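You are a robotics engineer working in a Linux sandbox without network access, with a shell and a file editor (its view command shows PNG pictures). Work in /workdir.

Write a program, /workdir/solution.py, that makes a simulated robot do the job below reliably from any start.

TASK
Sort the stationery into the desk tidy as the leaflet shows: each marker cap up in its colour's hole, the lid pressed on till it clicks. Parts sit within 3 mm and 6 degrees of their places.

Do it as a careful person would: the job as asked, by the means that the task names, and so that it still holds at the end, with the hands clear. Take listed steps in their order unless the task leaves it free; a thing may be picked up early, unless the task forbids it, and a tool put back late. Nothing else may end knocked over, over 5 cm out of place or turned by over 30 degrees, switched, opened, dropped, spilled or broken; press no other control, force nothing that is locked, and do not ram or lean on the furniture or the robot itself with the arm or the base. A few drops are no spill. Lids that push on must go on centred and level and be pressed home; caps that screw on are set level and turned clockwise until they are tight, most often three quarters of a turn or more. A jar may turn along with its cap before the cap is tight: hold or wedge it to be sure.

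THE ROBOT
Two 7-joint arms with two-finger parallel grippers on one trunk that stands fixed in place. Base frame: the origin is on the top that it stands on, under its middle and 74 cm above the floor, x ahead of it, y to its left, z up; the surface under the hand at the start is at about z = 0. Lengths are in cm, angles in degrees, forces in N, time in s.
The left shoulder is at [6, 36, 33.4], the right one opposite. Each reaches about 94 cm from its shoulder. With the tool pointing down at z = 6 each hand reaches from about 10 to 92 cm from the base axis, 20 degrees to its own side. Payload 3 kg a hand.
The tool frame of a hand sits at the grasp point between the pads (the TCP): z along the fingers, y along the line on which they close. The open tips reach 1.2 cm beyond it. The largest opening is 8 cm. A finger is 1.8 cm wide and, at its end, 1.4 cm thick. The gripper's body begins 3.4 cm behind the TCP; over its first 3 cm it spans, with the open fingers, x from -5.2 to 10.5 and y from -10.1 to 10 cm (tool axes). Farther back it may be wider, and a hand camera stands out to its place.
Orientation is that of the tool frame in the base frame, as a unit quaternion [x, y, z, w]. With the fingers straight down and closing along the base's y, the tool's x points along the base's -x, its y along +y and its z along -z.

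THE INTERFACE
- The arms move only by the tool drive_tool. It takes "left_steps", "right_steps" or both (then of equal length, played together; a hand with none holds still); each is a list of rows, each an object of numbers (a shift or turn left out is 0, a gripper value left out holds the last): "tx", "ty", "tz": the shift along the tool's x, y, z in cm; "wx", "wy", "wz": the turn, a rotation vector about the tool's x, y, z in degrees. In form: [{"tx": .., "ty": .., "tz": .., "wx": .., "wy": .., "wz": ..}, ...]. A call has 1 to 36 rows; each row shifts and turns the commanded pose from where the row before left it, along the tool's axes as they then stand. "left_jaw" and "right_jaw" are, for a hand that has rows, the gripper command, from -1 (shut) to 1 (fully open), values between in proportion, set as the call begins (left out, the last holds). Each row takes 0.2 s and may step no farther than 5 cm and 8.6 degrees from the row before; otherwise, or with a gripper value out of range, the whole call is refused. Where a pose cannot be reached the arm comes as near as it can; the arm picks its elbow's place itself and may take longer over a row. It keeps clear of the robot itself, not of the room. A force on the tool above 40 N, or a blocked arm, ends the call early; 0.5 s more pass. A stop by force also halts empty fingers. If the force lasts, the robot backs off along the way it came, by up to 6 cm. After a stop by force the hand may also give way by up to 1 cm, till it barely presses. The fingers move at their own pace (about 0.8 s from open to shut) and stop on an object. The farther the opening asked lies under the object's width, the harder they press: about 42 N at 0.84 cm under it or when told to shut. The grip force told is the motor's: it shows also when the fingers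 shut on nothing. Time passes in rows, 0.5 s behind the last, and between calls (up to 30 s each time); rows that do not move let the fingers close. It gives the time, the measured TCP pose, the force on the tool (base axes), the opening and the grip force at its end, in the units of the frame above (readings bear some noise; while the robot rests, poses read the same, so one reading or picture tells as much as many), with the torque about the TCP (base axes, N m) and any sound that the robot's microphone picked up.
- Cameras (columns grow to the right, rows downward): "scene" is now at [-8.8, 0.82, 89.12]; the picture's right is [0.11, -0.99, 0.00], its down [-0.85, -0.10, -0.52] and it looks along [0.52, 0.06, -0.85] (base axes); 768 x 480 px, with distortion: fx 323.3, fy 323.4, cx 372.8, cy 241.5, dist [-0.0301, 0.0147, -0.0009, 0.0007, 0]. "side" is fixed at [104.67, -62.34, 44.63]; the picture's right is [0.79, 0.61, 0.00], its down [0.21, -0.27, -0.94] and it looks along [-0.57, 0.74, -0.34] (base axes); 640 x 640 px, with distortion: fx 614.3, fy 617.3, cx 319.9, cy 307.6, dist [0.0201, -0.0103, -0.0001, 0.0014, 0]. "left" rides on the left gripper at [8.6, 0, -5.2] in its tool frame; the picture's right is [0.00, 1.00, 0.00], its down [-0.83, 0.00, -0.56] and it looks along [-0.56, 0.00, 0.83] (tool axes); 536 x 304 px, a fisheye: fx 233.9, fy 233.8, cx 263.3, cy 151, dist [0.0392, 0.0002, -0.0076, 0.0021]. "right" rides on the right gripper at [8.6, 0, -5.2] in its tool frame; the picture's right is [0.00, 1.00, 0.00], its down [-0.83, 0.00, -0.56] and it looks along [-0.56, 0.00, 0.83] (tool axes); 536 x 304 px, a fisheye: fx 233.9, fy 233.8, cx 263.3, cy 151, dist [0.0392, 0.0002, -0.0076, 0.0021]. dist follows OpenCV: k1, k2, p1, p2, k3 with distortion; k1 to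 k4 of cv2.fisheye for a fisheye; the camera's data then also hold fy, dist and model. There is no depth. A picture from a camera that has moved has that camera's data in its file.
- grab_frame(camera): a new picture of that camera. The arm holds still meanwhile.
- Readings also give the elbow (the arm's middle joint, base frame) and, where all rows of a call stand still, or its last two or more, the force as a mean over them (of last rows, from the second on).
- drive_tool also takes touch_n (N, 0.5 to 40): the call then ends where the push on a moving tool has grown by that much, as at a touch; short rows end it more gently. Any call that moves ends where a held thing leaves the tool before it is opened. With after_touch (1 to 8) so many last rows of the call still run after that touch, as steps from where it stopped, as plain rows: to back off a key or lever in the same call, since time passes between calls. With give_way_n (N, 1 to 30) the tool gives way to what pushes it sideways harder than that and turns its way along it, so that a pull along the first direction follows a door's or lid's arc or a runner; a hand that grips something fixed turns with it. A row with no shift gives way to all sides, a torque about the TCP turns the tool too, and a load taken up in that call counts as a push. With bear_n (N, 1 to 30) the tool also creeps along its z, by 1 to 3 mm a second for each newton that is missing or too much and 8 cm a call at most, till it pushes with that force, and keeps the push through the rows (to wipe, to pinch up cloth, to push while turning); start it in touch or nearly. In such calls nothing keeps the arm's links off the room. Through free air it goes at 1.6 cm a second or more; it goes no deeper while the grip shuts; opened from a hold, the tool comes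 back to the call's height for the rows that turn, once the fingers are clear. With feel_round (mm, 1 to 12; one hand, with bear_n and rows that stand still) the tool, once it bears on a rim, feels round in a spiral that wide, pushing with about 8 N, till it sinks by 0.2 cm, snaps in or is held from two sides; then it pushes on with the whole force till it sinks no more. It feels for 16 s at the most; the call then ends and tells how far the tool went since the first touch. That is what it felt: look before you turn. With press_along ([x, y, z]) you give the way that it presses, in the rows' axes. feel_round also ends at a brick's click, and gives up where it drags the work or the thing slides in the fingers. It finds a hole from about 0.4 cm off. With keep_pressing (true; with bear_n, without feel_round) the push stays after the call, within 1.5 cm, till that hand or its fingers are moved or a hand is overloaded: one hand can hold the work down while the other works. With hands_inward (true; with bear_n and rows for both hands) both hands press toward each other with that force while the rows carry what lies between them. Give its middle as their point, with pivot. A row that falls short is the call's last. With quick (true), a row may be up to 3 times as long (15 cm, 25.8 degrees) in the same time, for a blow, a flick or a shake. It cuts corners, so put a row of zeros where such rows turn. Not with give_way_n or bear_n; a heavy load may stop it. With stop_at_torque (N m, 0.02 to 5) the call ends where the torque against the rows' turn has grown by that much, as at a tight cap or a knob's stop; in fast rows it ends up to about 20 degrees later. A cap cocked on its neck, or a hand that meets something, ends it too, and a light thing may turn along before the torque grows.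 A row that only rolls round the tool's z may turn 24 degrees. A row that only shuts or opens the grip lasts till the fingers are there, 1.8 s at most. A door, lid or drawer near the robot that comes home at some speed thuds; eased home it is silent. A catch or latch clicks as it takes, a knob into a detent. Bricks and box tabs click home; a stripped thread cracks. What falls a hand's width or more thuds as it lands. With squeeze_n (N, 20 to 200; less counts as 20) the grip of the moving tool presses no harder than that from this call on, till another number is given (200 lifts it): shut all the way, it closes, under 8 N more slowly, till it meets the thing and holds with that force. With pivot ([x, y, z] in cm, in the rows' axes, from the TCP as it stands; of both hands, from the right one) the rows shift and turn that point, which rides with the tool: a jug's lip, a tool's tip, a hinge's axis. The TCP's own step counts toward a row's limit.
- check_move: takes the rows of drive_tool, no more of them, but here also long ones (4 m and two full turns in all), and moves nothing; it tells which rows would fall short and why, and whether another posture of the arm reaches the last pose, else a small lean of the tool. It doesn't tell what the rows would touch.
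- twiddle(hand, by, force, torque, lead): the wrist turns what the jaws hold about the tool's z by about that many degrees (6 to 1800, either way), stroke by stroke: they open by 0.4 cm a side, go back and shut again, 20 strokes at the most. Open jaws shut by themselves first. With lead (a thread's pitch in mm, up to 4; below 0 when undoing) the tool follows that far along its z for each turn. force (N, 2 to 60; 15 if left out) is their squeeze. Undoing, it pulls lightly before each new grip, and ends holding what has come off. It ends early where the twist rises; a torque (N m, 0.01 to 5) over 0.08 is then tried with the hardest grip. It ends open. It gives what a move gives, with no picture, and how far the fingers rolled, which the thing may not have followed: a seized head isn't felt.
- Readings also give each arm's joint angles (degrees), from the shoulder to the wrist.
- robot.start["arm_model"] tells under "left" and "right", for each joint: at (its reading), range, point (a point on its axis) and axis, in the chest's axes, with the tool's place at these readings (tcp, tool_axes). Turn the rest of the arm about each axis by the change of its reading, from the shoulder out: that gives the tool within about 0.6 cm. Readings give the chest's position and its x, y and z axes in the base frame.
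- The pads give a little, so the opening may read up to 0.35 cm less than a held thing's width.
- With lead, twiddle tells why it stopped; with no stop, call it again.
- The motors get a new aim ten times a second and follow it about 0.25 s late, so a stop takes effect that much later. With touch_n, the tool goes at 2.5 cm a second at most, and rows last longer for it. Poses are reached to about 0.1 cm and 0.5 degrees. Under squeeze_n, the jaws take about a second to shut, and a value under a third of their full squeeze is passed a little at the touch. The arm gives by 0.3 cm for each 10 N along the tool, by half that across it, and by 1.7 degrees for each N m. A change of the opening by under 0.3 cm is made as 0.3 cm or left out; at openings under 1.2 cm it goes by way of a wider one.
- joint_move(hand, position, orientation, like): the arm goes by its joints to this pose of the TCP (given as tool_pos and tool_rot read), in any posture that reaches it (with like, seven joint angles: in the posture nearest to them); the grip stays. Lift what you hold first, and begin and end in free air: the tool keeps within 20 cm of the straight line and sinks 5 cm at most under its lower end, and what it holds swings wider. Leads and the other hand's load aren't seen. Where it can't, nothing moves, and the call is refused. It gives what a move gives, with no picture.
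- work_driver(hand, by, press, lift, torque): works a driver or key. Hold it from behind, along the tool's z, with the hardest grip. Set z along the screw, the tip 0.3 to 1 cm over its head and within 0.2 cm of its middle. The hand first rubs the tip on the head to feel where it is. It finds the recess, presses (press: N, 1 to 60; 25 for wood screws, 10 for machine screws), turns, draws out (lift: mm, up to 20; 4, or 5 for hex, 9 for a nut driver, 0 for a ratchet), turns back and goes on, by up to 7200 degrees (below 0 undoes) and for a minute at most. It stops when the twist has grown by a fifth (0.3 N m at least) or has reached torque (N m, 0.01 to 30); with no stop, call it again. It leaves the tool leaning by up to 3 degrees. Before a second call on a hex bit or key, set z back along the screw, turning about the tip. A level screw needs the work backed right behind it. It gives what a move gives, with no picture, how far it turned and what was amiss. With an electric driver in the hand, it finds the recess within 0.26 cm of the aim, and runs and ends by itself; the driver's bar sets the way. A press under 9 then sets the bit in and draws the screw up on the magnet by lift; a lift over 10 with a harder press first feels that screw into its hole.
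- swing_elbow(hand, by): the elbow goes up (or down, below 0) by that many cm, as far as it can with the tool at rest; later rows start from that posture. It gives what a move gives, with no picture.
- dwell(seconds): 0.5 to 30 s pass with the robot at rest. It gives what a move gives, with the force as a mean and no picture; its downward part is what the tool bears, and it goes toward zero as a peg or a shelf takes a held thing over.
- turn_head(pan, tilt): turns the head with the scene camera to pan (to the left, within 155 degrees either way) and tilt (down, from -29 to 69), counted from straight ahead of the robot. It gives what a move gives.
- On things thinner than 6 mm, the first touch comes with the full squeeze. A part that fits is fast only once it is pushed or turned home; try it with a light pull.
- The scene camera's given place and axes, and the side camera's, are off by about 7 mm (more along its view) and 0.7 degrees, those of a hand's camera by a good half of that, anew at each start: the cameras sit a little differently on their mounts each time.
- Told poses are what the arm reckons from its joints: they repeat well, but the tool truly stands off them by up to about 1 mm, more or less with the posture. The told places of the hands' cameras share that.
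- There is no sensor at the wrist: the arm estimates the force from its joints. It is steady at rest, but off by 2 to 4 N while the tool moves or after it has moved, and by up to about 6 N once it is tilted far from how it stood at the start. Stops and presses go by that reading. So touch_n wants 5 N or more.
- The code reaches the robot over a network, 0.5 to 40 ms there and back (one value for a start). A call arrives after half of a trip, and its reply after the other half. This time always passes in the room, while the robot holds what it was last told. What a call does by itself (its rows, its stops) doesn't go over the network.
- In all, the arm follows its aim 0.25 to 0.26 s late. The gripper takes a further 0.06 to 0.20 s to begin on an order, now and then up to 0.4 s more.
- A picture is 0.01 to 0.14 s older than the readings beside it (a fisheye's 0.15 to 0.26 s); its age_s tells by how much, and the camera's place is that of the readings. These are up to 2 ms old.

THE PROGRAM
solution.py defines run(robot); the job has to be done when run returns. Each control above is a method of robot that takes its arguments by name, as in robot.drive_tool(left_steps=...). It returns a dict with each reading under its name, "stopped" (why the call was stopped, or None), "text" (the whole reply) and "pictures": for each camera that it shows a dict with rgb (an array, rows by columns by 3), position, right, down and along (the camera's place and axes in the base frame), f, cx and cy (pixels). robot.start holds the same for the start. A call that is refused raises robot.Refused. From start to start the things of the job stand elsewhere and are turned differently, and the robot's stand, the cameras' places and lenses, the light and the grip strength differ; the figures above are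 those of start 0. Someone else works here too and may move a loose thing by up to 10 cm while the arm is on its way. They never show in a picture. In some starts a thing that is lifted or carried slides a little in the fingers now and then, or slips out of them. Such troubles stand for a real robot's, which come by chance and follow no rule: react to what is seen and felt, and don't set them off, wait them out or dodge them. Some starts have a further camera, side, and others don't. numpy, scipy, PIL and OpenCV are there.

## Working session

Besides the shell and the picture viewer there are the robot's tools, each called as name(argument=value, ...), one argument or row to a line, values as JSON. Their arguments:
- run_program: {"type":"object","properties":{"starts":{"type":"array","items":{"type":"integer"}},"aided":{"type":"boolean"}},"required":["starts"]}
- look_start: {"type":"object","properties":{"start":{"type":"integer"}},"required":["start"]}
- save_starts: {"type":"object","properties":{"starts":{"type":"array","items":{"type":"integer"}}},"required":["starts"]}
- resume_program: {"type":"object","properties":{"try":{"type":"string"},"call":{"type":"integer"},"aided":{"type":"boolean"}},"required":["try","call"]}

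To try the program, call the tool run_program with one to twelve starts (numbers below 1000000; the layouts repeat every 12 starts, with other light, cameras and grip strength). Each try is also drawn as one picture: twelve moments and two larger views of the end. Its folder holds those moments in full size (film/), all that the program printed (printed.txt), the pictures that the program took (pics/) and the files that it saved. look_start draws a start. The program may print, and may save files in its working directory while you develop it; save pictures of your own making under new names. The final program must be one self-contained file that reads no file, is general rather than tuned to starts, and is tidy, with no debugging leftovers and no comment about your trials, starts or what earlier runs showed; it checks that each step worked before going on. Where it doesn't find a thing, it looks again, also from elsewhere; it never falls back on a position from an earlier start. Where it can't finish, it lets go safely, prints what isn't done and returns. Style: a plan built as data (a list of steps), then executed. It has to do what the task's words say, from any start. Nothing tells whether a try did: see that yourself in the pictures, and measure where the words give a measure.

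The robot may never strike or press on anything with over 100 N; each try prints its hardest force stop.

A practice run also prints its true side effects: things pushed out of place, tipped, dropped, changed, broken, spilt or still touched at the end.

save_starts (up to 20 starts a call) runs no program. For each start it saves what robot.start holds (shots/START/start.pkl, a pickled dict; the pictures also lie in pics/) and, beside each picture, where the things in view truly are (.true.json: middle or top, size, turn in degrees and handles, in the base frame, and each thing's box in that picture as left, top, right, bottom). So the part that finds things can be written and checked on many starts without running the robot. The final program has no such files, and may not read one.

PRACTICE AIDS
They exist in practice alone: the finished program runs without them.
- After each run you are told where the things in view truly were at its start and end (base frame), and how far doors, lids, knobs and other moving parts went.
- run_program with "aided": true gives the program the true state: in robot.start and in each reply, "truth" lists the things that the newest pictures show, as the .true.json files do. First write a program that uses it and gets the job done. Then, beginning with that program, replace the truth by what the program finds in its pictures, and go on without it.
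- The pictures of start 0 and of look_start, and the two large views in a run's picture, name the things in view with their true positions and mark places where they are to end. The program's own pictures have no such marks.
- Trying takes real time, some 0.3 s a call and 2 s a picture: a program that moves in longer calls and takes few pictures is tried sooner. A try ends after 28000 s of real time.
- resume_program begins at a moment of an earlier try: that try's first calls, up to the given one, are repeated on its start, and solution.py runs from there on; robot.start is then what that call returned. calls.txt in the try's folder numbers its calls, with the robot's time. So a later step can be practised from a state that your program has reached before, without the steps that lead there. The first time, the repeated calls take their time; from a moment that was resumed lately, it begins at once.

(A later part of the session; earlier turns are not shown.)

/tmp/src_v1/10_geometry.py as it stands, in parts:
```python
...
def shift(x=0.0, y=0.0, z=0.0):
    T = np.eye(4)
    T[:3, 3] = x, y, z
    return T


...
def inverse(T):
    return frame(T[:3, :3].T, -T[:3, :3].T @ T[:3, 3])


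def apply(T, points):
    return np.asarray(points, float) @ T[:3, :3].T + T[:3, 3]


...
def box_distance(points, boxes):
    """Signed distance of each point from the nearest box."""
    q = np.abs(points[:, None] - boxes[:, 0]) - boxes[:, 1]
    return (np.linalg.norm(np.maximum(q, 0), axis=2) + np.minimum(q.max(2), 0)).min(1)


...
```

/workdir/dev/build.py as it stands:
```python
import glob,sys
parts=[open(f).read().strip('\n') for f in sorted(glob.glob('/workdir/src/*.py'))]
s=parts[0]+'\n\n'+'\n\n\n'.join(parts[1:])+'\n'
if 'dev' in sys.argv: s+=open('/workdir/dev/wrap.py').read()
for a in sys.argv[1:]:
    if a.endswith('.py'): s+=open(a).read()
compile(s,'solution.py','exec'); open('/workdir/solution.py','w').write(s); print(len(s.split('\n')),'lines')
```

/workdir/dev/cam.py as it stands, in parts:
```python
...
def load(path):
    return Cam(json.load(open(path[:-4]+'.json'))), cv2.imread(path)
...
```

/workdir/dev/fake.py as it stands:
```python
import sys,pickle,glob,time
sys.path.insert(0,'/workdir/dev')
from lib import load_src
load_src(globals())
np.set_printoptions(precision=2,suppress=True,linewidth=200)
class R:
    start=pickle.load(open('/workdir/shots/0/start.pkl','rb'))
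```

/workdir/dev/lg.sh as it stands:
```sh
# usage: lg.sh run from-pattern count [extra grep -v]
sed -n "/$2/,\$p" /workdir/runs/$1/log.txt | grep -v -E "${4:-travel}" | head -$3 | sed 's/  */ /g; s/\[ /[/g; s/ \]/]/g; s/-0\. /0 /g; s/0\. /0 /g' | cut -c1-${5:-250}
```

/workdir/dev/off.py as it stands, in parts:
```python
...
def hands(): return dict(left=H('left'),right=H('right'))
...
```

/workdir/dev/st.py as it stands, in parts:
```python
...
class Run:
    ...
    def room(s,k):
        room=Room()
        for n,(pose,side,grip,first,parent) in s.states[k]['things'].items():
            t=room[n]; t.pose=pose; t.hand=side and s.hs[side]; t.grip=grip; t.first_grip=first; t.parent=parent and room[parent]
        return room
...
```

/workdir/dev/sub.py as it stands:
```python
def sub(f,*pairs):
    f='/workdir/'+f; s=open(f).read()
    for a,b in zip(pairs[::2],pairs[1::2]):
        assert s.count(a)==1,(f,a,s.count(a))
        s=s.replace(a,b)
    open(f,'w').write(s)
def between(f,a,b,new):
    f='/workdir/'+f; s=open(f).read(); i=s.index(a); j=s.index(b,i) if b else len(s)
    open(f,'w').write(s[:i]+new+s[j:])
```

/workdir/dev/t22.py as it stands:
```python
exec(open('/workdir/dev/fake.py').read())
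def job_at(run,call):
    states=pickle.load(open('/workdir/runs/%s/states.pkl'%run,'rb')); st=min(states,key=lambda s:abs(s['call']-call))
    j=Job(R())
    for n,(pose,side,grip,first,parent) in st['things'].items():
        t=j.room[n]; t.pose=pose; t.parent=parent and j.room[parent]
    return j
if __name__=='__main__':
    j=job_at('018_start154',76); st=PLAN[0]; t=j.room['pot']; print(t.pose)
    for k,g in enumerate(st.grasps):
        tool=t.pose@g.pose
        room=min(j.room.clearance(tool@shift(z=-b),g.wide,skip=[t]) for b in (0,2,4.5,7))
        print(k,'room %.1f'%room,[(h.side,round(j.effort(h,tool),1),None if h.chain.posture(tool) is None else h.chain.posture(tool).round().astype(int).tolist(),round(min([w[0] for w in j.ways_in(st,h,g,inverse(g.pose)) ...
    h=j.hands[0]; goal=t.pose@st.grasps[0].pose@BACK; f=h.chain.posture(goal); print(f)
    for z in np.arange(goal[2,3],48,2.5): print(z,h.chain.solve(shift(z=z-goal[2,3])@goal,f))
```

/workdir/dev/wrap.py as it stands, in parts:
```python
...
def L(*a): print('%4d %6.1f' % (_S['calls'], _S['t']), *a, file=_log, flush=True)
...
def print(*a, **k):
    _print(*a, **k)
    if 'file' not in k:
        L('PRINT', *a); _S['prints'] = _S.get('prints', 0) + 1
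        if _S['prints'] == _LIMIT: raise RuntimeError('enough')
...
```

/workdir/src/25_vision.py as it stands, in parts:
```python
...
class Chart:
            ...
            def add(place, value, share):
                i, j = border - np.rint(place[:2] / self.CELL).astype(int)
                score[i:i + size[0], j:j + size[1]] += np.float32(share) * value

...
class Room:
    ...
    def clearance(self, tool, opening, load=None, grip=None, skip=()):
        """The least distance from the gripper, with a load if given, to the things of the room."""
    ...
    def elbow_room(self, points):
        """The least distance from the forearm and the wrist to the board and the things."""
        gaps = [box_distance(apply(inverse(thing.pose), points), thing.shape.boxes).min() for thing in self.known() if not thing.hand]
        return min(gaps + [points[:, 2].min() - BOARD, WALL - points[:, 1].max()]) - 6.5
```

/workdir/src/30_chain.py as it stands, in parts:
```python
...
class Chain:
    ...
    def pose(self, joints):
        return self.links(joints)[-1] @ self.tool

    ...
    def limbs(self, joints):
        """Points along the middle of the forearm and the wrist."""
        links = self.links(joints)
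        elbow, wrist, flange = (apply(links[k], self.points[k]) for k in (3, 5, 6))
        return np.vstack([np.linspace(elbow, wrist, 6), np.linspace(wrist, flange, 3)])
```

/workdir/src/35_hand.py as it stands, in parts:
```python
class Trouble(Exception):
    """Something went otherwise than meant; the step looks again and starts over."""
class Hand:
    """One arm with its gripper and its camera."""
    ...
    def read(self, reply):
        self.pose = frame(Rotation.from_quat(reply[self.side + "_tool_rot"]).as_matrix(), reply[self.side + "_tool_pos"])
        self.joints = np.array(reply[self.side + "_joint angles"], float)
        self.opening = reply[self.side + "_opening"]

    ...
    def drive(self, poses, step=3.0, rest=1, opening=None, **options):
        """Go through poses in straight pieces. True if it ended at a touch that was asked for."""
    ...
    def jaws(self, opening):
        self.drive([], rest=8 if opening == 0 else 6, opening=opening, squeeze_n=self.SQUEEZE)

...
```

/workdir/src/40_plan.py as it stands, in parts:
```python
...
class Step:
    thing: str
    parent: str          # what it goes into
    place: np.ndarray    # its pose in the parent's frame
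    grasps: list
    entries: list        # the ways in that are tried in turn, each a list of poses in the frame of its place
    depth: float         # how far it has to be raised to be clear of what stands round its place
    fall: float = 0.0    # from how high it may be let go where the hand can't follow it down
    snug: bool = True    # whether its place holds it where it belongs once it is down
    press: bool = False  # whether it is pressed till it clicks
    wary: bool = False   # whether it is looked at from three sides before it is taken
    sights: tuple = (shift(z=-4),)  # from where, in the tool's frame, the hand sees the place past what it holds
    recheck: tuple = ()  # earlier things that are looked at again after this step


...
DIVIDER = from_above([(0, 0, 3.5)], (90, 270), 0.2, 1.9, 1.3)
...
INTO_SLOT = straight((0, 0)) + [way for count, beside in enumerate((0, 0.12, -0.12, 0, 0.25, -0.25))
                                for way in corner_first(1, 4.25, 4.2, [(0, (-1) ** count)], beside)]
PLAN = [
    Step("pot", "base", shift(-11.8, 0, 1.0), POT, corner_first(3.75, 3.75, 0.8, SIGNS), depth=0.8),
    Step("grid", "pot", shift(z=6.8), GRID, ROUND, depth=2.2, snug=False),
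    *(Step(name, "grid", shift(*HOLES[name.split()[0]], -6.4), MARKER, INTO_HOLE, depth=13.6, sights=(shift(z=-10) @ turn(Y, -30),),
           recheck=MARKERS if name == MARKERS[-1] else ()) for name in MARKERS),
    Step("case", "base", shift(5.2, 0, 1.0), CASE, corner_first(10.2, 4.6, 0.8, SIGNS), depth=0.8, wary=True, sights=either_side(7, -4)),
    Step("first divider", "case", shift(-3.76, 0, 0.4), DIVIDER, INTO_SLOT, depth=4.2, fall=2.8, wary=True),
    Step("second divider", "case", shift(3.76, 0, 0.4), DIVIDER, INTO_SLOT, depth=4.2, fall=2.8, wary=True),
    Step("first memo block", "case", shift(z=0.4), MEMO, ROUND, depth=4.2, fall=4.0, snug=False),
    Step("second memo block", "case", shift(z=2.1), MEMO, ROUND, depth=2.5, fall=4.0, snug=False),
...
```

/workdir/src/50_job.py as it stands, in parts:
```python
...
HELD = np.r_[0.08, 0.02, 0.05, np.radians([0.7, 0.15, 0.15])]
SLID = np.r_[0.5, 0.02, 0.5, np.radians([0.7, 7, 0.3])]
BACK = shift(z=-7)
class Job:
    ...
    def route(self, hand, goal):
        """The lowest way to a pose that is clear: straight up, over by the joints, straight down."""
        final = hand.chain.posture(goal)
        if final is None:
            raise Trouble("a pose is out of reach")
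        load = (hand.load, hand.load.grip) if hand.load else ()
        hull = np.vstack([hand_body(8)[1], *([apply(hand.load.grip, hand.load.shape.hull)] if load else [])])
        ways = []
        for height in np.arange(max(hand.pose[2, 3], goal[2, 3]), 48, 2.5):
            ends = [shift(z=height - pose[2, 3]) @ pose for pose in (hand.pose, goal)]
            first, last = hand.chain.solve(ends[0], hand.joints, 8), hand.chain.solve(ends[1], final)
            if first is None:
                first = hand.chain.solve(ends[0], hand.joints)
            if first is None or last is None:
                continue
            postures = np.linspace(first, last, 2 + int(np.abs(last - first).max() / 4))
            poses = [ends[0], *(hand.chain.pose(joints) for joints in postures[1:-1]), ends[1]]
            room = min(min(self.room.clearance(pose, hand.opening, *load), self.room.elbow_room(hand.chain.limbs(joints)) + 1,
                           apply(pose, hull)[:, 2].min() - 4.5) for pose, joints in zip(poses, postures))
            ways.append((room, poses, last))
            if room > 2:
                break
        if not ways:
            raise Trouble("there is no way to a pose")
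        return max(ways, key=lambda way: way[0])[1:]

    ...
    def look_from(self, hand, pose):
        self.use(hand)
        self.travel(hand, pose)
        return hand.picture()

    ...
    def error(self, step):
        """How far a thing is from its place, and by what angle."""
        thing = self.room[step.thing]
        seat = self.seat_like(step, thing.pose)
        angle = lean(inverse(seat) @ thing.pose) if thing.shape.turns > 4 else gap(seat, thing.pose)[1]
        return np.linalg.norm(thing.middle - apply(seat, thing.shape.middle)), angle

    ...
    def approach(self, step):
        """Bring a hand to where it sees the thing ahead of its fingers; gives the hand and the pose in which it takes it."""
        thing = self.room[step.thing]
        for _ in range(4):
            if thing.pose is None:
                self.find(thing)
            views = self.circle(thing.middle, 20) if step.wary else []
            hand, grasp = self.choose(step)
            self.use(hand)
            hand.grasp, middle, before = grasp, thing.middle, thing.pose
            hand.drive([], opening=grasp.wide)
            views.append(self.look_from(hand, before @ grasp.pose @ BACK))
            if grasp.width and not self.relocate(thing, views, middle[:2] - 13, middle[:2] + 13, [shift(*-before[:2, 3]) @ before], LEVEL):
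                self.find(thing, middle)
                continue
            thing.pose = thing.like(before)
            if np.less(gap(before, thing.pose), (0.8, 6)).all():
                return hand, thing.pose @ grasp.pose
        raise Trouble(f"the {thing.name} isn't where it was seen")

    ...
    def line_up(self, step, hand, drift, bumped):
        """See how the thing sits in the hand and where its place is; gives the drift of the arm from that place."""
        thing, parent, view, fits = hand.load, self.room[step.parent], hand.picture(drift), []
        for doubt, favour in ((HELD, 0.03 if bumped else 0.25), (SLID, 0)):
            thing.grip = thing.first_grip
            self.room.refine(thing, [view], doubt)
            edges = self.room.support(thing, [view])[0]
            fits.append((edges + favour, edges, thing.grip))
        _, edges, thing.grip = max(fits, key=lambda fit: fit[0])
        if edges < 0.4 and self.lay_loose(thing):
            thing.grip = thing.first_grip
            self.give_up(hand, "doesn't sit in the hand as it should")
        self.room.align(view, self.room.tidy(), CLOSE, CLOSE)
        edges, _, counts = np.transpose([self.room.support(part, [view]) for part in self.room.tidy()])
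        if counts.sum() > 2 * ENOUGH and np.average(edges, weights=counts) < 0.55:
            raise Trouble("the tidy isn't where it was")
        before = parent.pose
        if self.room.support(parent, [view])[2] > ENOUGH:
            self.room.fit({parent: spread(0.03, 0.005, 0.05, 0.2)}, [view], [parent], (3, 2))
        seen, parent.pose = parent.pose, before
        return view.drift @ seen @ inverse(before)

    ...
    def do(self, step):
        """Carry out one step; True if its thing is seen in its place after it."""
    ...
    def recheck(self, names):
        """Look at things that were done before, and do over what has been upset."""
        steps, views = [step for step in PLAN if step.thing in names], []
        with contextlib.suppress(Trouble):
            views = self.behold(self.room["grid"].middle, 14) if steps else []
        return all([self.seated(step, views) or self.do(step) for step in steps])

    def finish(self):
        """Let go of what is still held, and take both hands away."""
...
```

```bash
cd /workdir && python3 - <<'E'
exec(open('dev/sub.py').read())
sub('src/50_job.py','''        ways = []
        for height in np.arange(max(hand.pose[2, 3], goal[2, 3]), 48, 2.5):
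            ends = [shift(z=height - pose[2, 3]) @ pose for pose in (hand.pose, goal)]
''','''        ways, (low, top) = [], sorted([hand.pose[2, 3], goal[2, 3]])
        for height in [*np.arange(top, 48, 2.5), *np.arange(top - 2.5, low, -2.5)]:
            ends = [shift(z=max(0, height - pose[2, 3])) @ pose for pose in (hand.pose, goal)]
''','''            views.append(self.look_from(hand, before @ grasp.pose @ BACK))
''','''            try:
                views.append(self.look_from(hand, before @ grasp.pose @ BACK))
            except Trouble:
                self.shunned.append((hand, grasp))
                raise
''','''        return np.linalg.norm(thing.middle - apply(seat, thing.shape.middle)), angle''',
'''        return np.linalg.norm(step.weights * (apply(inverse(seat), thing.middle) - thing.shape.middle)), angle''',
'''        for doubt, favour in ((HELD, 0.03 if bumped else 0.25), (SLID, 0)):''',
'''        firm = HELD * (0.3 if step.wary else 1, 1, 1, 1, 1, 1)
        for doubt, favour in ((firm, 0.03 if bumped else 0.25), (SLID, 0)):''')
sub('src/40_plan.py','''    recheck: tuple = ()  #''','''    weights: tuple = (1, 1, 1)  # how much an error along each axis counts: less where walls hold it and hide its ends
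    recheck: tuple = ()  #''',
'''    Step("first divider", "case", shift(-3.76, 0, 0.4), DIVIDER, INTO_SLOT, depth=4.2, fall=2.8, wary=True),
    Step("second divider", "case", shift(3.76, 0, 0.4), DIVIDER, INTO_SLOT, depth=4.2, fall=2.8, wary=True),
''','''    *(Step(name, "case", shift(x, 0, 0.4), DIVIDER, INTO_SLOT, depth=4.2, fall=2.8, wary=True, weights=(1, 0.3, 1))
      for name, x in (("first divider", -3.76), ("second divider", 3.76))),
''')
E
cat > dev/drop.py <<'E'


# ======================================================================== practice: let things fall on purpose
_DROPS = {}
exec(open('/workdir/dev/drops.txt').read()) if 0 else None
E
rm dev/drop.py; ls runs/018_start146 | head -20; head -30 runs/018_start146/calls.txt | cut -c1-150; python3 - <<'E'
import pickle
s=pickle.load(open('/workdir/shots/0/start.pkl','rb')); print(s.keys())
E
```

```text
calls.txt
film
film.png
log.txt
o068_prepot.jpg
o078_hoverpot.jpg
o082_hoverpot.jpg
o094_hoverpot.jpg
o100_hoverpot.jpg
o124_donepot.jpg
o129_pregrid.jpg
o141_hovergrid.jpg
o144_hovergrid.jpg
o166_donegrid.jpg
o174_pregreenmarker.jpg
o189_hovergreenmarker.jpg
o195_hovergreenmarker.jpg
o218_donegreenmarker.jpg
o226_prebluemarker.jpg
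o241_hoverbluemarker.jpg
1 1.6 s drive_tool
2 3.7 s drive_tool
3 4.8 s drive_tool
4 5.5 s drive_tool
5 7.9 s drive_tool
6 9.8 s drive_tool
7 9.8 s grab_frame
8 10.6 s drive_tool
9 12.1 s drive_tool
10 13.2 s drive_tool
11 13.2 s grab_frame
12 14.1 s drive_tool
13 15.8 s drive_tool
14 16.9 s drive_tool
15 16.9 s grab_frame
16 17.8 s drive_tool
17 21.3 s drive_tool
18 23.2 s drive_tool
19 23.2 s grab_frame
20 24.0 s drive_tool
21 30.1 s drive_tool
22 31.3 s drive_tool
23 31.3 s grab_frame
24 32.4 s drive_tool
25 36.1 s drive_tool
26 37.2 s drive_tool
27 37.2 s grab_frame
28 38.1 s drive_tool
29 40.0 s drive_tool
30 41.1 s drive_tool
dict_keys(['stopped', 'text', 'time', 'left_tool_pos', 'left_tool_rot', 'left_wrist_force', 'left_wrist_torque', 'left_opening', 'left_gripper_force', 'left_joint angles', 'left_elbow', 'right_tool_pos', 'right_tool_rot', 'right_wrist_force', 'right_wrist_torque', 'right_opening', 'right_gripper_force', 'right_joint angles', 'right_elbow', 'chest position', 'chest axes', 'head pan, tilt', 'pictures', 'arm_model'])
```

```bash
cd /workdir && cat > dev/drop.py <<'E'


# ======================================================================== practice: let each thing fall once, on purpose
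_LIMIT = 200
_WHICH = None
_dropped = set(); _drive = Hand.drive; _travel = Job.travel; _dice = None
def _dropping_travel(s, hand, goal):
    global _dice
    name = hand.load and hand.load.name
    if not name or name in _dropped or (_WHICH and not any(w in name for w in _WHICH)): return _travel(s, hand, goal)
    _dice = _dice or np.random.default_rng(int(abs(s.robot.start['left_tool_pos'][0] * 1000 + s.robot.start['right_tool_pos'][1] * 77)))
    _dropped.add(name); poses, joints = s.route(hand, goal)
    hand.drive(poses[:1], 2.5, rest=0)
    way = poses[1:-1:2] + poses[-1:]; k = int(_dice.uniform(0, 0.95) * len(way))
    if k: hand.drive(way[:k], 3.0, rest=0)
    L(' DROP', name, k, len(way), hand.pose[:3, 3])
    hand.drive(way[k:k + 2], 3.0, rest=3, opening=min(8, hand.grasp.width + 2.5))
    hand.jaws(0)
    raise Trouble('dropped on purpose')
Job.travel = _dropping_travel
def _run_all(s):
    left = []
    for step in PLAN:
        if not (s.do(step) and s.recheck(step.recheck)):
            left.append(step.thing); L(' FAILED', step.thing)
            if step.thing in ('pot', 'grid', 'case'): break
    s.finish(); print('left', left)
Job.run = _run_all
_print0 = _print
_print = lambda *a, **k: _print0(*a, **k) if 'file' in k or a[0] == 'left' or 'Traceback' in str(a[0]) or 'File' in str(a[0]) else None
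E
python3 dev/build.py dev dev/drop.py && python3 dev/t22.py | head -1
```

```text
1661 lines
[[  0.39  -0.9   -0.18  34.13]
```

run_program(
  starts=[154,157,160,161],
  aided=true,
)

```text
start 154: the program ran to its end; ended at 826 s after 420 calls; force stops 1, the hardest at 40 N; side effects: none; picture: runs/019_start154/film.png
truly, at the start (base frame, cm): bamboo base middle [46.5, 11.8, 1.8], turned 90.0 degrees; mesh pot middle [33.4, -16.0, 5.3], turned 157.0 degrees; marker grid middle [54.5, -13.7, 3.1], turned 170.0 degrees; red flipchart marker middle [62.8, -6.9, 1.7], turned 96.0 degrees; black flipchart marker middle [62.7, -0.6, 1.7], turned -94.0 degrees; green flipchart marker middle [62.6, 5.1, 1.7], turned 83.0 degrees; blue flipchart marker middle [62.6, 10.9, 1.7], turned 94.0 degrees; frosted case middle [46.0, 36.8, 3.2], turned -178.0 degrees; divider middle [48.0, -26.7, 3.4], turned 90.0 degrees; memo block middle [63.5, 18.8, 1.8], turned 81.0 degrees; divider middle [48.0, -22.7, 3.4], turned 90.0 degrees; memo block middle [66.5, 28.1, 1.8], turned 76.0 degrees; big pink clip middle [65.0, -16.2, 1.4], turned 160.0 degrees; big green clip middle [64.5, 39.9, 1.4], turned 25.0 degrees; frosted lid middle [46.0, 50.0, 2.3], turned -180.0 degrees; slotted block middle [48.0, -24.7, 1.7], turned 90.0 degrees
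truly, at the end (base frame, cm): bamboo base middle [46.4, 12.0, 1.8], turned 90.0 degrees; mesh pot middle [46.3, 0.2, 6.4], turned 180.0 degrees; marker grid middle [54.5, -13.7, 3.1], turned 170.0 degrees; red flipchart marker middle [62.8, -6.9, 1.8], turned 96.0 degrees; black flipchart marker middle [62.7, -0.6, 1.8], turned -94.0 degrees; green flipchart marker middle [62.6, 5.1, 1.8], turned 83.0 degrees; blue flipchart marker middle [62.6, 10.9, 1.8], turned 94.0 degrees; frosted case middle [46.0, 36.8, 3.2], turned -178.0 degrees; divider middle [48.0, -26.7, 3.4], turned 90.0 degrees; memo block middle [63.5, 18.8, 1.8], turned 81.0 degrees; divider middle [48.0, -22.7, 3.4], turned 90.0 degrees; memo block middle [66.5, 28.1, 1.8], turned 76.0 degrees; big pink clip middle [65.0, -16.2, 1.4], turned 160.0 degrees; big green clip middle [64.5, 39.9, 1.4], turned 25.0 degrees; frosted lid middle [46.0, 50.0, 2.3], turned -180.0 degrees; slotted block middle [48.0, -24.7, 1.7], turned 90.0 degrees
left ['pot']

start 157: the program ran to its end; ended at 3193 s after 1859 calls; force stops 0; side effects: none; picture: runs/019_start157/film.png
truly, at the start (base frame, cm): bamboo base middle [46.5, 11.8, 1.8], turned 90.0 degrees; mesh pot middle [41.5, -11.7, 5.4], turned 86.0 degrees; marker grid middle [54.5, -13.7, 3.1], turned 170.0 degrees; red flipchart marker middle [62.8, -6.9, 1.7], turned 96.0 degrees; black flipchart marker middle [62.7, -0.7, 1.7], turned -94.0 degrees; green flipchart marker middle [62.6, 5.1, 1.7], turned 83.0 degrees; blue flipchart marker middle [62.6, 10.8, 1.7], turned 94.0 degrees; frosted case middle [46.0, 36.8, 3.2], turned -178.0 degrees; divider middle [48.0, -26.7, 3.4], turned 90.0 degrees; memo block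 middle [63.5, 18.8, 1.8], turned 81.0 degrees; divider middle [48.0, -22.7, 3.4], turned 90.0 degrees; memo block middle [63.6, 29.3, 1.8], turned 145.0 degrees; big pink clip middle [65.0, -16.2, 1.4], turned 160.0 degrees; big green clip middle [64.5, 39.8, 1.4], turned 25.0 degrees; frosted lid middle [46.0, 50.0, 2.3], turned 180.0 degrees; stationery board middle [52.5, 12.8, 0.5], turned 90.0 degrees
truly, at the end (base frame, cm): bamboo base middle [46.5, 11.8, 1.8], turned 90.0 degrees; mesh pot middle [46.7, 12.1, 5.7], turned -82.0 degrees; marker grid middle [54.5, -13.7, 3.1], turned 170.0 degrees; red flipchart marker middle [62.8, -6.9, 1.8], turned 96.0 degrees; black flipchart marker middle [62.7, -0.7, 1.8], turned -94.0 degrees; green flipchart marker middle [62.6, 5.1, 1.8], turned 83.0 degrees; blue flipchart marker middle [62.6, 10.8, 1.8], turned 94.0 degrees; frosted case middle [46.0, 36.8, 3.2], turned -178.0 degrees; divider middle [48.0, -26.7, 3.4], turned 90.0 degrees; memo block middle [63.5, 18.8, 1.8], turned 81.0 degrees; divider middle [48.0, -22.7, 3.4], turned 90.0 degrees; memo block middle [63.6, 29.3, 1.8], turned 145.0 degrees; big pink clip middle [65.0, -16.2, 1.4], turned 160.0 degrees; big green clip middle [64.5, 39.8, 1.4], turned 25.0 degrees; frosted lid middle [46.0, 50.0, 2.3], turned -180.0 degrees; slotted block middle [48.0, -24.7, 1.7], turned 90.0 degrees
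left ['pot']

start 160: the program ran to its end; ended at 1167 s after 709 calls; force stops 0; side effects: none; picture: runs/019_start160/film.png
truly, at the start (base frame, cm): bamboo base middle [46.5, 11.8, 1.8], turned 90.0 degrees; mesh pot middle [40.3, -14.1, 5.4], turned -163.0 degrees; marker grid middle [54.5, -13.7, 3.1], turned 170.0 degrees; red flipchart marker middle [62.8, -6.9, 1.7], turned 96.0 degrees; black flipchart marker middle [62.7, -0.7, 1.7], turned -94.0 degrees; green flipchart marker middle [62.6, 5.1, 1.7], turned 83.0 degrees; blue flipchart marker middle [62.6, 10.8, 1.7], turned 94.0 degrees; frosted case middle [46.0, 36.8, 3.2], turned -178.0 degrees; divider middle [48.0, -26.7, 3.4], turned 90.0 degrees; memo block middle [67.2, 19.2, 1.8], turned -91.0 degrees; divider middle [48.0, -22.7, 3.4], turned 90.0 degrees; memo block middle [64.5, 28.3, 1.8], turned 104.0 degrees; big pink clip middle [65.0, -16.2, 1.4], turned 160.0 degrees; big green clip middle [64.5, 39.8, 1.4], turned 25.0 degrees; frosted lid middle [46.0, 50.0, 2.3], turned 180.0 degrees; slotted block middle [48.0, -24.7, 1.7], turned 90.0 degrees
truly, at the end (base frame, cm): bamboo base middle [46.6, 11.9, 1.8], turned 90.0 degrees; mesh pot middle [46.7, 0.2, 6.4], turned -180.0 degrees; marker grid middle [57.2, -10.7, 3.0], turned -20.0 degrees; red flipchart marker middle [62.7, -4.5, 1.8], turned -84.0 degrees; black flipchart marker middle [62.7, -0.7, 1.7], turned -94.0 degrees; green flipchart marker middle [62.6, 5.1, 1.7], turned 83.0 degrees; blue flipchart marker middle [62.6, 10.8, 1.7], turned 94.0 degrees; frosted case middle [46.0, 36.8, 3.2], turned -178.0 degrees; divider middle [48.0, -26.7, 3.4], turned 90.0 degrees; memo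 block middle [67.2, 19.2, 1.8], turned -91.0 degrees; divider middle [48.0, -22.7, 3.4], turned 90.0 degrees; memo block middle [64.5, 28.3, 1.8], turned 104.0 degrees; big pink clip middle [65.0, -16.2, 1.4], turned 160.0 degrees; big green clip middle [64.5, 39.8, 1.4], turned 25.0 degrees; frosted lid middle [46.0, 50.0, 2.3], turned 180.0 degrees; slotted block middle [48.0, -24.7, 1.7], turned 90.0 degrees
left ['grid']

start 161: the program ran to its end; ended at 1012 s after 629 calls; force stops 0; side effects: none; picture: runs/019_start161/film.png
truly, at the start (base frame, cm): bamboo base middle [46.5, 11.8, 1.8], turned 90.0 degrees; mesh pot middle [42.5, -13.2, 5.4], turned 98.0 degrees; marker grid middle [54.5, -13.7, 3.1], turned 170.0 degrees; red flipchart marker middle [62.8, -6.9, 1.7], turned 96.0 degrees; black flipchart marker middle [62.7, -0.6, 1.7], turned -94.0 degrees; green flipchart marker middle [62.6, 5.1, 1.7], turned 83.0 degrees; blue flipchart marker middle [62.6, 10.9, 1.7], turned 94.0 degrees; frosted case middle [46.0, 36.8, 3.2], turned -178.0 degrees; divider middle [48.0, -26.7, 3.4], turned 90.0 degrees; memo block middle [64.5, 24.1, 1.8], turned -74.0 degrees; divider middle [48.0, -22.7, 3.4], turned 90.0 degrees; memo block middle [65.2, 32.1, 1.8], turned 101.0 degrees; big pink clip middle [65.0, -16.2, 1.4], turned 160.0 degrees; big green clip middle [68.7, 42.3, 1.2], turned 75.0 degrees; frosted lid middle [46.0, 50.0, 2.3], turned -180.0 degrees; slotted block middle [48.0, -24.7, 1.7], turned 90.0 degrees
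truly, at the end (base frame, cm): bamboo base middle [46.5, 11.8, 1.8], turned 90.0 degrees; mesh pot middle [46.3, 8.2, 6.3], turned -90.0 degrees; marker grid middle [54.5, -13.7, 3.1], turned 170.0 degrees; red flipchart marker middle [62.8, -6.9, 1.8], turned 96.0 degrees; black flipchart marker middle [62.7, -0.6, 1.7], turned -94.0 degrees; green flipchart marker middle [62.6, 5.1, 1.7], turned 83.0 degrees; blue flipchart marker middle [62.6, 10.9, 1.8], turned 94.0 degrees; frosted case middle [46.0, 36.8, 3.2], turned -178.0 degrees; divider middle [48.0, -26.7, 3.4], turned 90.0 degrees; memo block middle [64.5, 24.1, 1.8], turned -74.0 degrees; divider middle [48.0, -22.7, 3.4], turned 90.0 degrees; memo block middle [65.2, 32.1, 1.8], turned 101.0 degrees; big pink clip middle [65.0, -16.2, 1.4], turned 160.0 degrees; big green clip middle [68.7, 42.3, 1.2], turned 75.0 degrees; frosted lid middle [46.0, 50.0, 2.3], turned -180.0 degrees; slotted block middle [48.0, -24.7, 1.7], turned 90.0 degrees
left ['pot']
```

```bash
cd /workdir; for s in 154 157 160 161; do echo "#### $s"; bash dev/lg.sh 019_start$s "DROP" 26 "travel|jaws|joint_move|approach" 200 | sed 's/\[(.*)\]//'; done
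```

```text
#### 154
 364 739.6 DROP pot 1 8 [35.39 -11.78 15.85]
 366 744.0 PRINT pot: dropped on purpose
 381 768.2 search pot True [35.85 -14.19 0.76] y61.2 l0.7  TRUE d[-0.01 0.01 -0.15] dy0.2 tilt0
 381 768.2 choose pot right 2 [22. 5. 9. 159. -3. 16. -28.]
 386 775.9 search pot True [35.75 -14.19 0.9] y60.5 l0.0  TRUE d[-0.05 0.01 0.] dy-0.5 tilt0
 400 795.2 line_up grip [-0.01 0 -0.1 0.51 -0.06 -0.16] [0.81 0.92 117.] TRUE d[0.01 -0.07 0.1] dy0.2 tilt0 | parent [0.76 0.92 109.] TRUE d[-0.01 -0.04 -0.05] dy-0.1 tilt0 drift [0 0.01 -0.02 0.01 0 
 406 801.5 line_up grip [0.01 -0.02 -0.11 0.22 0.19 -0.] [0.8 0.93 117.] TRUE d[0.01 -0.08 0.13] dy0.0 tilt1 | parent [0.85 0.92 102.] TRUE d[-0.01 -0.04 -0.05] dy-0.1 tilt0 drift [-0.04 0.05 -0.05 0.
 414 814.5 stop touch [] [49.96, 0.14, 9.95] [1.1, -0.9, 1.0] 0.3 
 414 814.5 lower True entry 5 height 0.00 [-0.02 0.05 0.26]
 417 819.2 FAILED pot
 420 826.1 PRINT left ['pot']
 420 826.1 cpu 82.369879168
#### 157
 80 144.4 DROP pot 3 4 [49.5 -1.96 15.74]
 82 148.2 PRINT pot: dropped on purpose
 97 171.0 search pot True [46.87 11.63 0.98] y3.8 l1.9  TRUE d[0.11 -0.61 -0.22] dy-10.2 tilt90
 97 171.0 choose pot left 5 [20 19. 8. 136. -6. 26. -53.]
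 105 188.8 search pot False None  
 122 219.3 search pot False None  
 185 313.1 search pot True [46.85 11.68 0.47] y2.9 l3.6  TRUE d[0.19 -0.71 -0.74] dy-11.1 tilt90
 185 313.1 choose pot left 5 [22. 20 7. 134. -11. 29. -49.]
 193 339.4 search pot False None  
 208 366.3 search pot False None  
 273 464.7 search pot True [46.83 11.43 0.3] y4.5 l1.4  TRUE d[0.13 -0.78 -0.91] dy-9.5 tilt90
 273 464.7 choose pot left 5 [21. 20 7. 135. -8. 26. -50.]
 281 488.9 search pot True [46.93 11.09 0.3] y-84.3 l1.4  TRUE d[0.11 -1.02 -0.9] dy-8.3 tilt90
 288 497.2 stop touch [] [50.27, 11.46, 10.78] [-0.8, 0.3, 1.6] 2.62 
 292 502.6 PRINT pot: the fingers didn't get hold of the pot
 309 531.3 search pot False None  
 372 626.0 search pot True [46.89 11.32 0.26] y4.6 l0.6  TRUE d[0.16 -0.82 -0.94] dy-9.4 tilt90
 372 626.0 choose pot right 4 [38. 37. 9. 104. -9. 38. -42.]
 377 637.7 search pot True [46.89 11.2 0.26] y3.5 l0.7  TRUE d[0.15 -0.94 -0.94] dy-10.5 tilt90
 379 640.4 stop touch [] [50.48, 11.34, 10.78] [-0.4, 0.3, 1.8] 2.59 
 383 645.8 PRINT pot: the fingers didn't get hold of the pot
 397 667.2 search pot False None  
 462 765.6 search pot True [46.88 11.41 0.3] y4.6 l1.1  TRUE d[0.15 -0.78 -0.9] dy-9.4 tilt90
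 462 765.6 choose pot left 0 [22. 14. 5. 145. -6. 21. 37.]
 470 789.7 search pot False None  
 485 815.8 search pot False None  
#### 160
 80 146.1 DROP pot 3 5 [48.08 -4.87 16.]
 82 150.8 PRINT pot: dropped on purpose
 97 174.3 search pot True [44.96 -3.56 2.74] y4.7 l0.4  TRUE d[-0.01 0.04 0.04] dy-0.3 tilt0
 97 174.3 choose pot right 4 [27. 20 10 130 -7. 31. -53.]
 102 181.9 search pot True [44.98 -3.52 2.75] y4.4 l0.4  TRUE d[0.01 0.09 0.05] dy-0.6 tilt0
 116 200.9 line_up grip [0.06 -0.03 -0.08 0.43 -0.01 0.16] [0.81 0.94 114.] TRUE d[0.03 0 0.05] dy-0.3 tilt0 | parent [0.91 0.93 110.] TRUE d[-0.05 0.03 -0.04] dy-0.0 tilt0 drift [0.03 0.01 -0.07 0.05
 119 204.0 line_up grip [0.02 -0.02 -0.04 -0.23 0.1 0.12] [0.9 0.94 114.] TRUE d[-0.01 0.02 0.1] dy0.0 tilt0 | parent [0.91 0.92 128.] TRUE d[-0.05 0.03 -0.04] dy-0.0 tilt0 drift [0.01 0.07 -0.06 0.17
 128 218.4 stop touch [] [50.26, 0.18, 9.92] [0.0, -0.4, 1.6] 0.31 
 128 218.4 lower True entry 5 height 0.00 [0.16 0.03 0.19]
 143 238.6 seated pot True 3 [0.08 0.17] [0.02 0.04 0 -0.02 0.01 -0.08] [0.76 0.86 446.] TRUE d[-0.1 -0.04 -0.04] dy0.1 tilt0
 143 238.6 ===== grid
 143 238.6 choose grid right 3 [18. 28. 6. 129. -7. 23. -51.]
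 148 247.3 search grid True [54.47 -13.66 0.9] y169.8 l0.0  TRUE d[-0.03 0.04 -0.02] dy-0.2 tilt0
 160 267.1 DROP grid 9 13 [49.61 -4.06 19.85]
 162 271.6 PRINT grid: dropped on purpose
 177 292.5 search grid False None  
 242 393.6 search grid False None  
 242 393.6 PRINT grid: the grid isn't to be seen
 319 519.7 search grid False None  
 319 519.7 PRINT grid: the grid isn't to be seen
 396 646.4 search grid False None  
 396 646.4 PRINT grid: the grid isn't to be seen
 473 769.8 search grid False None  
 473 769.8 PRINT grid: the grid isn't to be seen
 550 895.9 search grid False None  
 550 895.9 PRINT grid: the grid isn't to be seen
#### 161
 80 144.3 DROP pot 3 4 [49.63 -2.22 15.63]
 82 148.1 PRINT pot: dropped on purpose
 97 171.2 search pot False None  
 162 269.0 search pot False None  
 162 269.0 PRINT pot: the pot isn't to be seen
 239 388.7 search pot False None  
 239 388.7 PRINT pot: the pot isn't to be seen
 316 510.1 search pot False None  
 316 510.1 PRINT pot: the pot isn't to be seen
 393 630.3 search pot False None  
 393 630.3 PRINT pot: the pot isn't to be seen
 470 752.1 search pot False None  
 470 752.1 PRINT pot: the pot isn't to be seen
 549 876.8 search pot False None  
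 549 876.8 PRINT pot: the pot isn't to be seen
 626 996.3 search pot False None  
 626 996.3 PRINT pot: the pot isn't to be seen
 626 996.3 FAILED pot
 629 1012.4 PRINT left ['pot']
 629 1012.4 cpu 98.99406594999999
```

```bash
cd /workdir && bash dev/lg.sh 019_start154 "choose pot" 40 "jaws|joint_move|approach|xxx" 210 | sed 's/\[(.*)\]//' | grep -v "travel right" | head -30; python3 - <<'E'
import cv2,glob,numpy as np,pickle
ims=[]
for run,call in (('019_start157',97),('019_start160',177),('019_start161',97)):
    S=pickle.load(open('/workdir/runs/%s/states.pkl'%run,'rb')); F=[f for f in sorted(glob.glob('/workdir/runs/%s/pics/*.png'%run)) if '/000_' not in f]
    k=min(range(len(S)),key=lambda k:abs(S[k]['call']-call))
    ims.append(np.hstack([cv2.imread(F[i]) for i in (k-2,k-1,k)])); print([(t['name'],t['centre'],t['yaw'],t['tilt']) for t in S[k]['truth'] if t['name'] in('mesh pot','marker grid')])
cv2.imwrite('/tmp/m.jpg',np.vstack(ims))
E
```

```text
 63 88.8 choose pot left 0 [35. 29. 30 125. -46. 33. -192.]
 71 144.4 travel left [28.2 -14.64 15.06] via 25 [20 23 48 127 -42 40 -195] dev 4 elbow 4.5
 72 144.4 search pot True [34.26 -16.02 0.89] y67.0 l10.2  TRUE d[0.06 -0.02 0.02] dy0.0 tilt11
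 73 146.1 stop stopped in row 4 (left hand): the arm was blocked; the commanded pose is now the measured one [] [28.88, -14.64, 12.39] [-0.9, 1.8, -0.7] 2.58 [22.9, 27.0, 43.9, 125.7, -47.0, 39.5, -192.1]
 73 146.1 PRINT pot: stopped in row 4 (left hand): the arm was blocked; the commanded pose is now the measured one
 79 162.4 travel left [57. 51. 32.] via 32 [-41 -2 24 123 1 59 -17] dev 29 elbow 12.5
 87 174.0 choose pot left 0 [35. 29. 30 125. -46. 33. -192.]
 95 196.3 travel left [28.32 -14.57 15.06] via 24 [8 32 61 126 -54 47 -188] dev 18 elbow 5.0
 96 196.3 search pot True [34.26 -16.02 0.89] y67.1 l10.2  TRUE d[0.06 -0.02 0.02] dy0.1 tilt11
 97 198.1 stop stopped in row 4 (left hand): the arm was blocked (forearm on something outside); the commanded pose is now the measured one [] [29.14, -14.73, 11.34] [-1.7, 1.6, -0.4] 2.58 [11.7, 36.1, 55.6, 12
 97 198.1 PRINT pot: stopped in row 4 (left hand): the arm was blocked (forearm on something outside); the commanded pose is now the measured one
 103 214.3 travel left [57. 51. 32.] via 32 [-41 -2 25 123 1 60 -17] dev 29 elbow 12.5
 111 225.9 choose pot left 0 [35. 29. 30 125. -46. 33. -192.]
 119 247.1 travel left [28.32 -14.58 15.06] via 25 [8 32 61 126 -54 47 -188] dev 18 elbow 5.1
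 120 247.1 search pot True [34.25 -16.03 0.89] y67.0 l10.2  TRUE d[0.05 -0.03 0.02] dy0.0 tilt11
 121 248.8 stop stopped in row 4 (left hand): the arm was blocked; the commanded pose is now the measured one [] [29.1, -14.75, 11.38] [0.8, 1.9, -1.0] 2.58 [12.1, 35.9, 55.4, 124.1, -59.4, 45.4, -184.6]
 121 248.8 PRINT pot: stopped in row 4 (left hand): the arm was blocked; the commanded pose is now the measured one
 129 267.6 travel left [57. 51. 32.] via 32 [-21 -2 4 123 0 59 -16] dev 9 elbow 12.6
 137 279.2 search pot True [34.5 -15.82 0.68] y67.6 l12.3  TRUE d[0.15 0.06 -0.22] dy0.6 tilt11
 137 279.2 choose pot left 0 [39. 29. 26. 124. -46. 34. -191.]
 145 301.2 travel left [28.07 -14.81 14.67] via 22 [24 23 45 126 -44 42 -192] dev 8 elbow 4.3
 146 301.2 search pot True [34.45 -15.91 0.68] y68.1 l12.3  TRUE d[0.11 -0.04 -0.23] dy1.1 tilt11
 147 302.6 stop stopped in row 3 (left hand): the force on the tool passed its limit at 40 N (the readings are from after the stop); the commanded pose is now the measured one [] [28.45, -14.83, 12.59] [-0.4, -
 147 302.6 PRINT pot: stopped in row 3 (left hand): the force on the tool passed its limit at 40 N (the readings are from after the stop); the commanded pose is now the measured one
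 153 318.5 travel left [57. 51. 32.] via 32 [-20 -2 3 123 0 59 -16] dev 8 elbow 12.5
 161 330.2 search pot True [34.46 -15.9 0.68] y67.7 l11.9  TRUE d[0.14 0.02 -0.21] dy0.7 tilt11
 161 330.2 choose pot left 0 [39. 29. 26. 124. -46. 34. -191.]
[('mesh pot', [46.7, 12.1, 5.7], 14.0, 90), ('marker grid', [54.5, -13.7, 3.1], 170.0, 0)]
[('mesh pot', [46.7, 0.2, 6.4], -180.0, 0), ('marker grid', [57.2, -10.7, 3.0], -20.0, 153)]
[('mesh pot', [46.3, 8.2, 6.3], -90.0, 98), ('marker grid', [54.5, -13.7, 3.1], 170.0, 0)]
```

View /tmp/m.jpg

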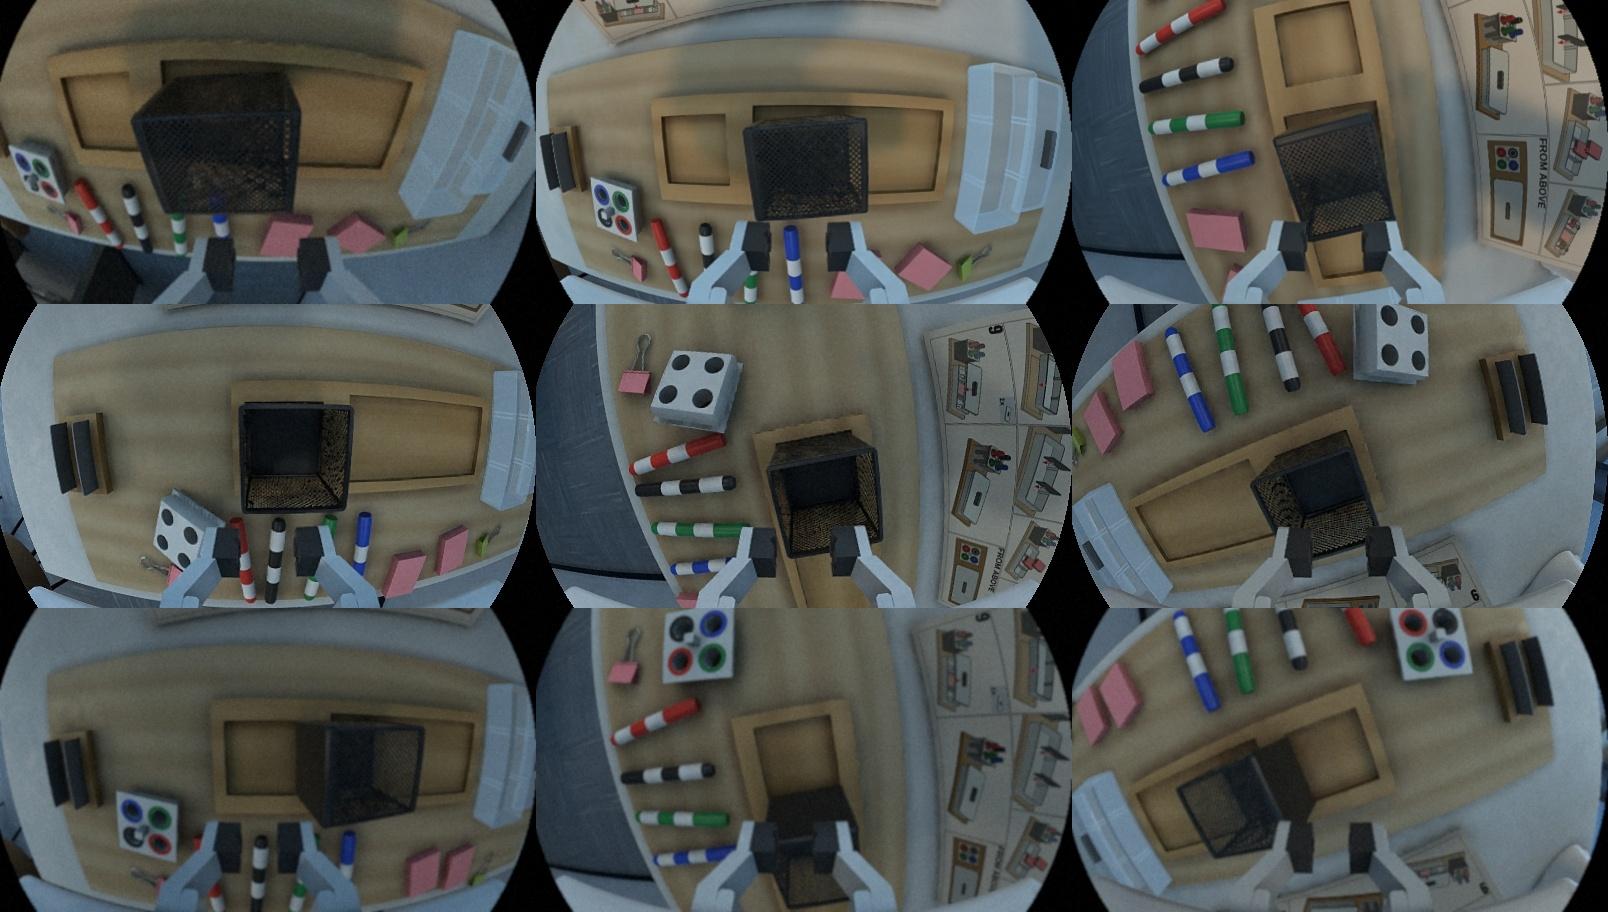

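```bash
cd /workdir && cat > dev/t25.py <<'E'
__name__='x'; exec(open('/workdir/dev/t22.py').read())
j=job_at('019_start154',72); h=j.hands[0]
for q in ([22.9,27.0,43.9,125.7,-47.0,39.5,-192.1],[11.7,36.1,55.6,124,-59,45,-185],[20,23,48,127,-42,40,-195],[35,29,30,125,-46,33,-192]):
    q=np.array(q); P=h.chain.limbs(q); L=j.room['leaflet']
    print(h.chain.pose(q)[:3,3],'elbow',P[0],'wrist',P[5],box_distance(apply(inverse(L.pose),P),L.shape.boxes),j.room.elbow_room(P),j.room.clearance(h.chain.pose(q),2.6,skip=[j.room['pot']]))
print(L.pose, apply(L.pose,[[0,-21,29.7],[0,21,29.7]]))
E
python3 dev/t25.py; ls runs/019_start154/film; sed -n 73p runs/019_start154/calls.txt
```

```text
[ 28.91 -14.62  12.35] elbow [21.86 23.08 58.85] wrist [26.87 -6.14 33.08] [33.08 28.16 23.37 18.81 14.72 11.69 11.69 10.63 11.94] 4.130236800795915 3.252307004362744
[ 29.18 -14.84  11.44] elbow [26.53 24.79 56.18] wrist [28.29 -6.3  32.22] [31.42 26.99 22.7  18.65 15.04 12.4  12.4  10.97 11.94] 4.473343105471246 3.4622858596420976
[ 28.04 -14.87  15.3 ] elbow [20.28 24.27 60.32] wrist [25.78 -5.92 35.8 ] [34.38 29.63 24.97 20.48 16.29 12.78 12.78 11.1  12.42] 4.59994779815651 3.334086667541712
[ 29.31 -14.62   8.32] elbow [21.3  20.24 57.57] wrist [27.31 -6.06 29.02] [31.74 26.29 21.02 16.15 12.12  9.94  9.94  9.28 11.15] 2.6715880667549854 3.2797795897504116
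[[ 0.87 -0.   -0.5  32.54]
 [ 0.    1.   -0.   16.6 ]
 [ 0.5   0.    0.87  0.33]
 [ 0.    0.    0.    1.  ]] [[17.73 -4.53 25.97]
 [17.56 37.47 26.08]]
00_0s.png
01_23s.png
02_56s.png
03_84s.png
04_147s.png
05_191s.png
06_261s.png
07_333s.png
08_418s.png
09_516s.png
10_671s.png
11_826s.png
73 146.1 s drive_tool
```

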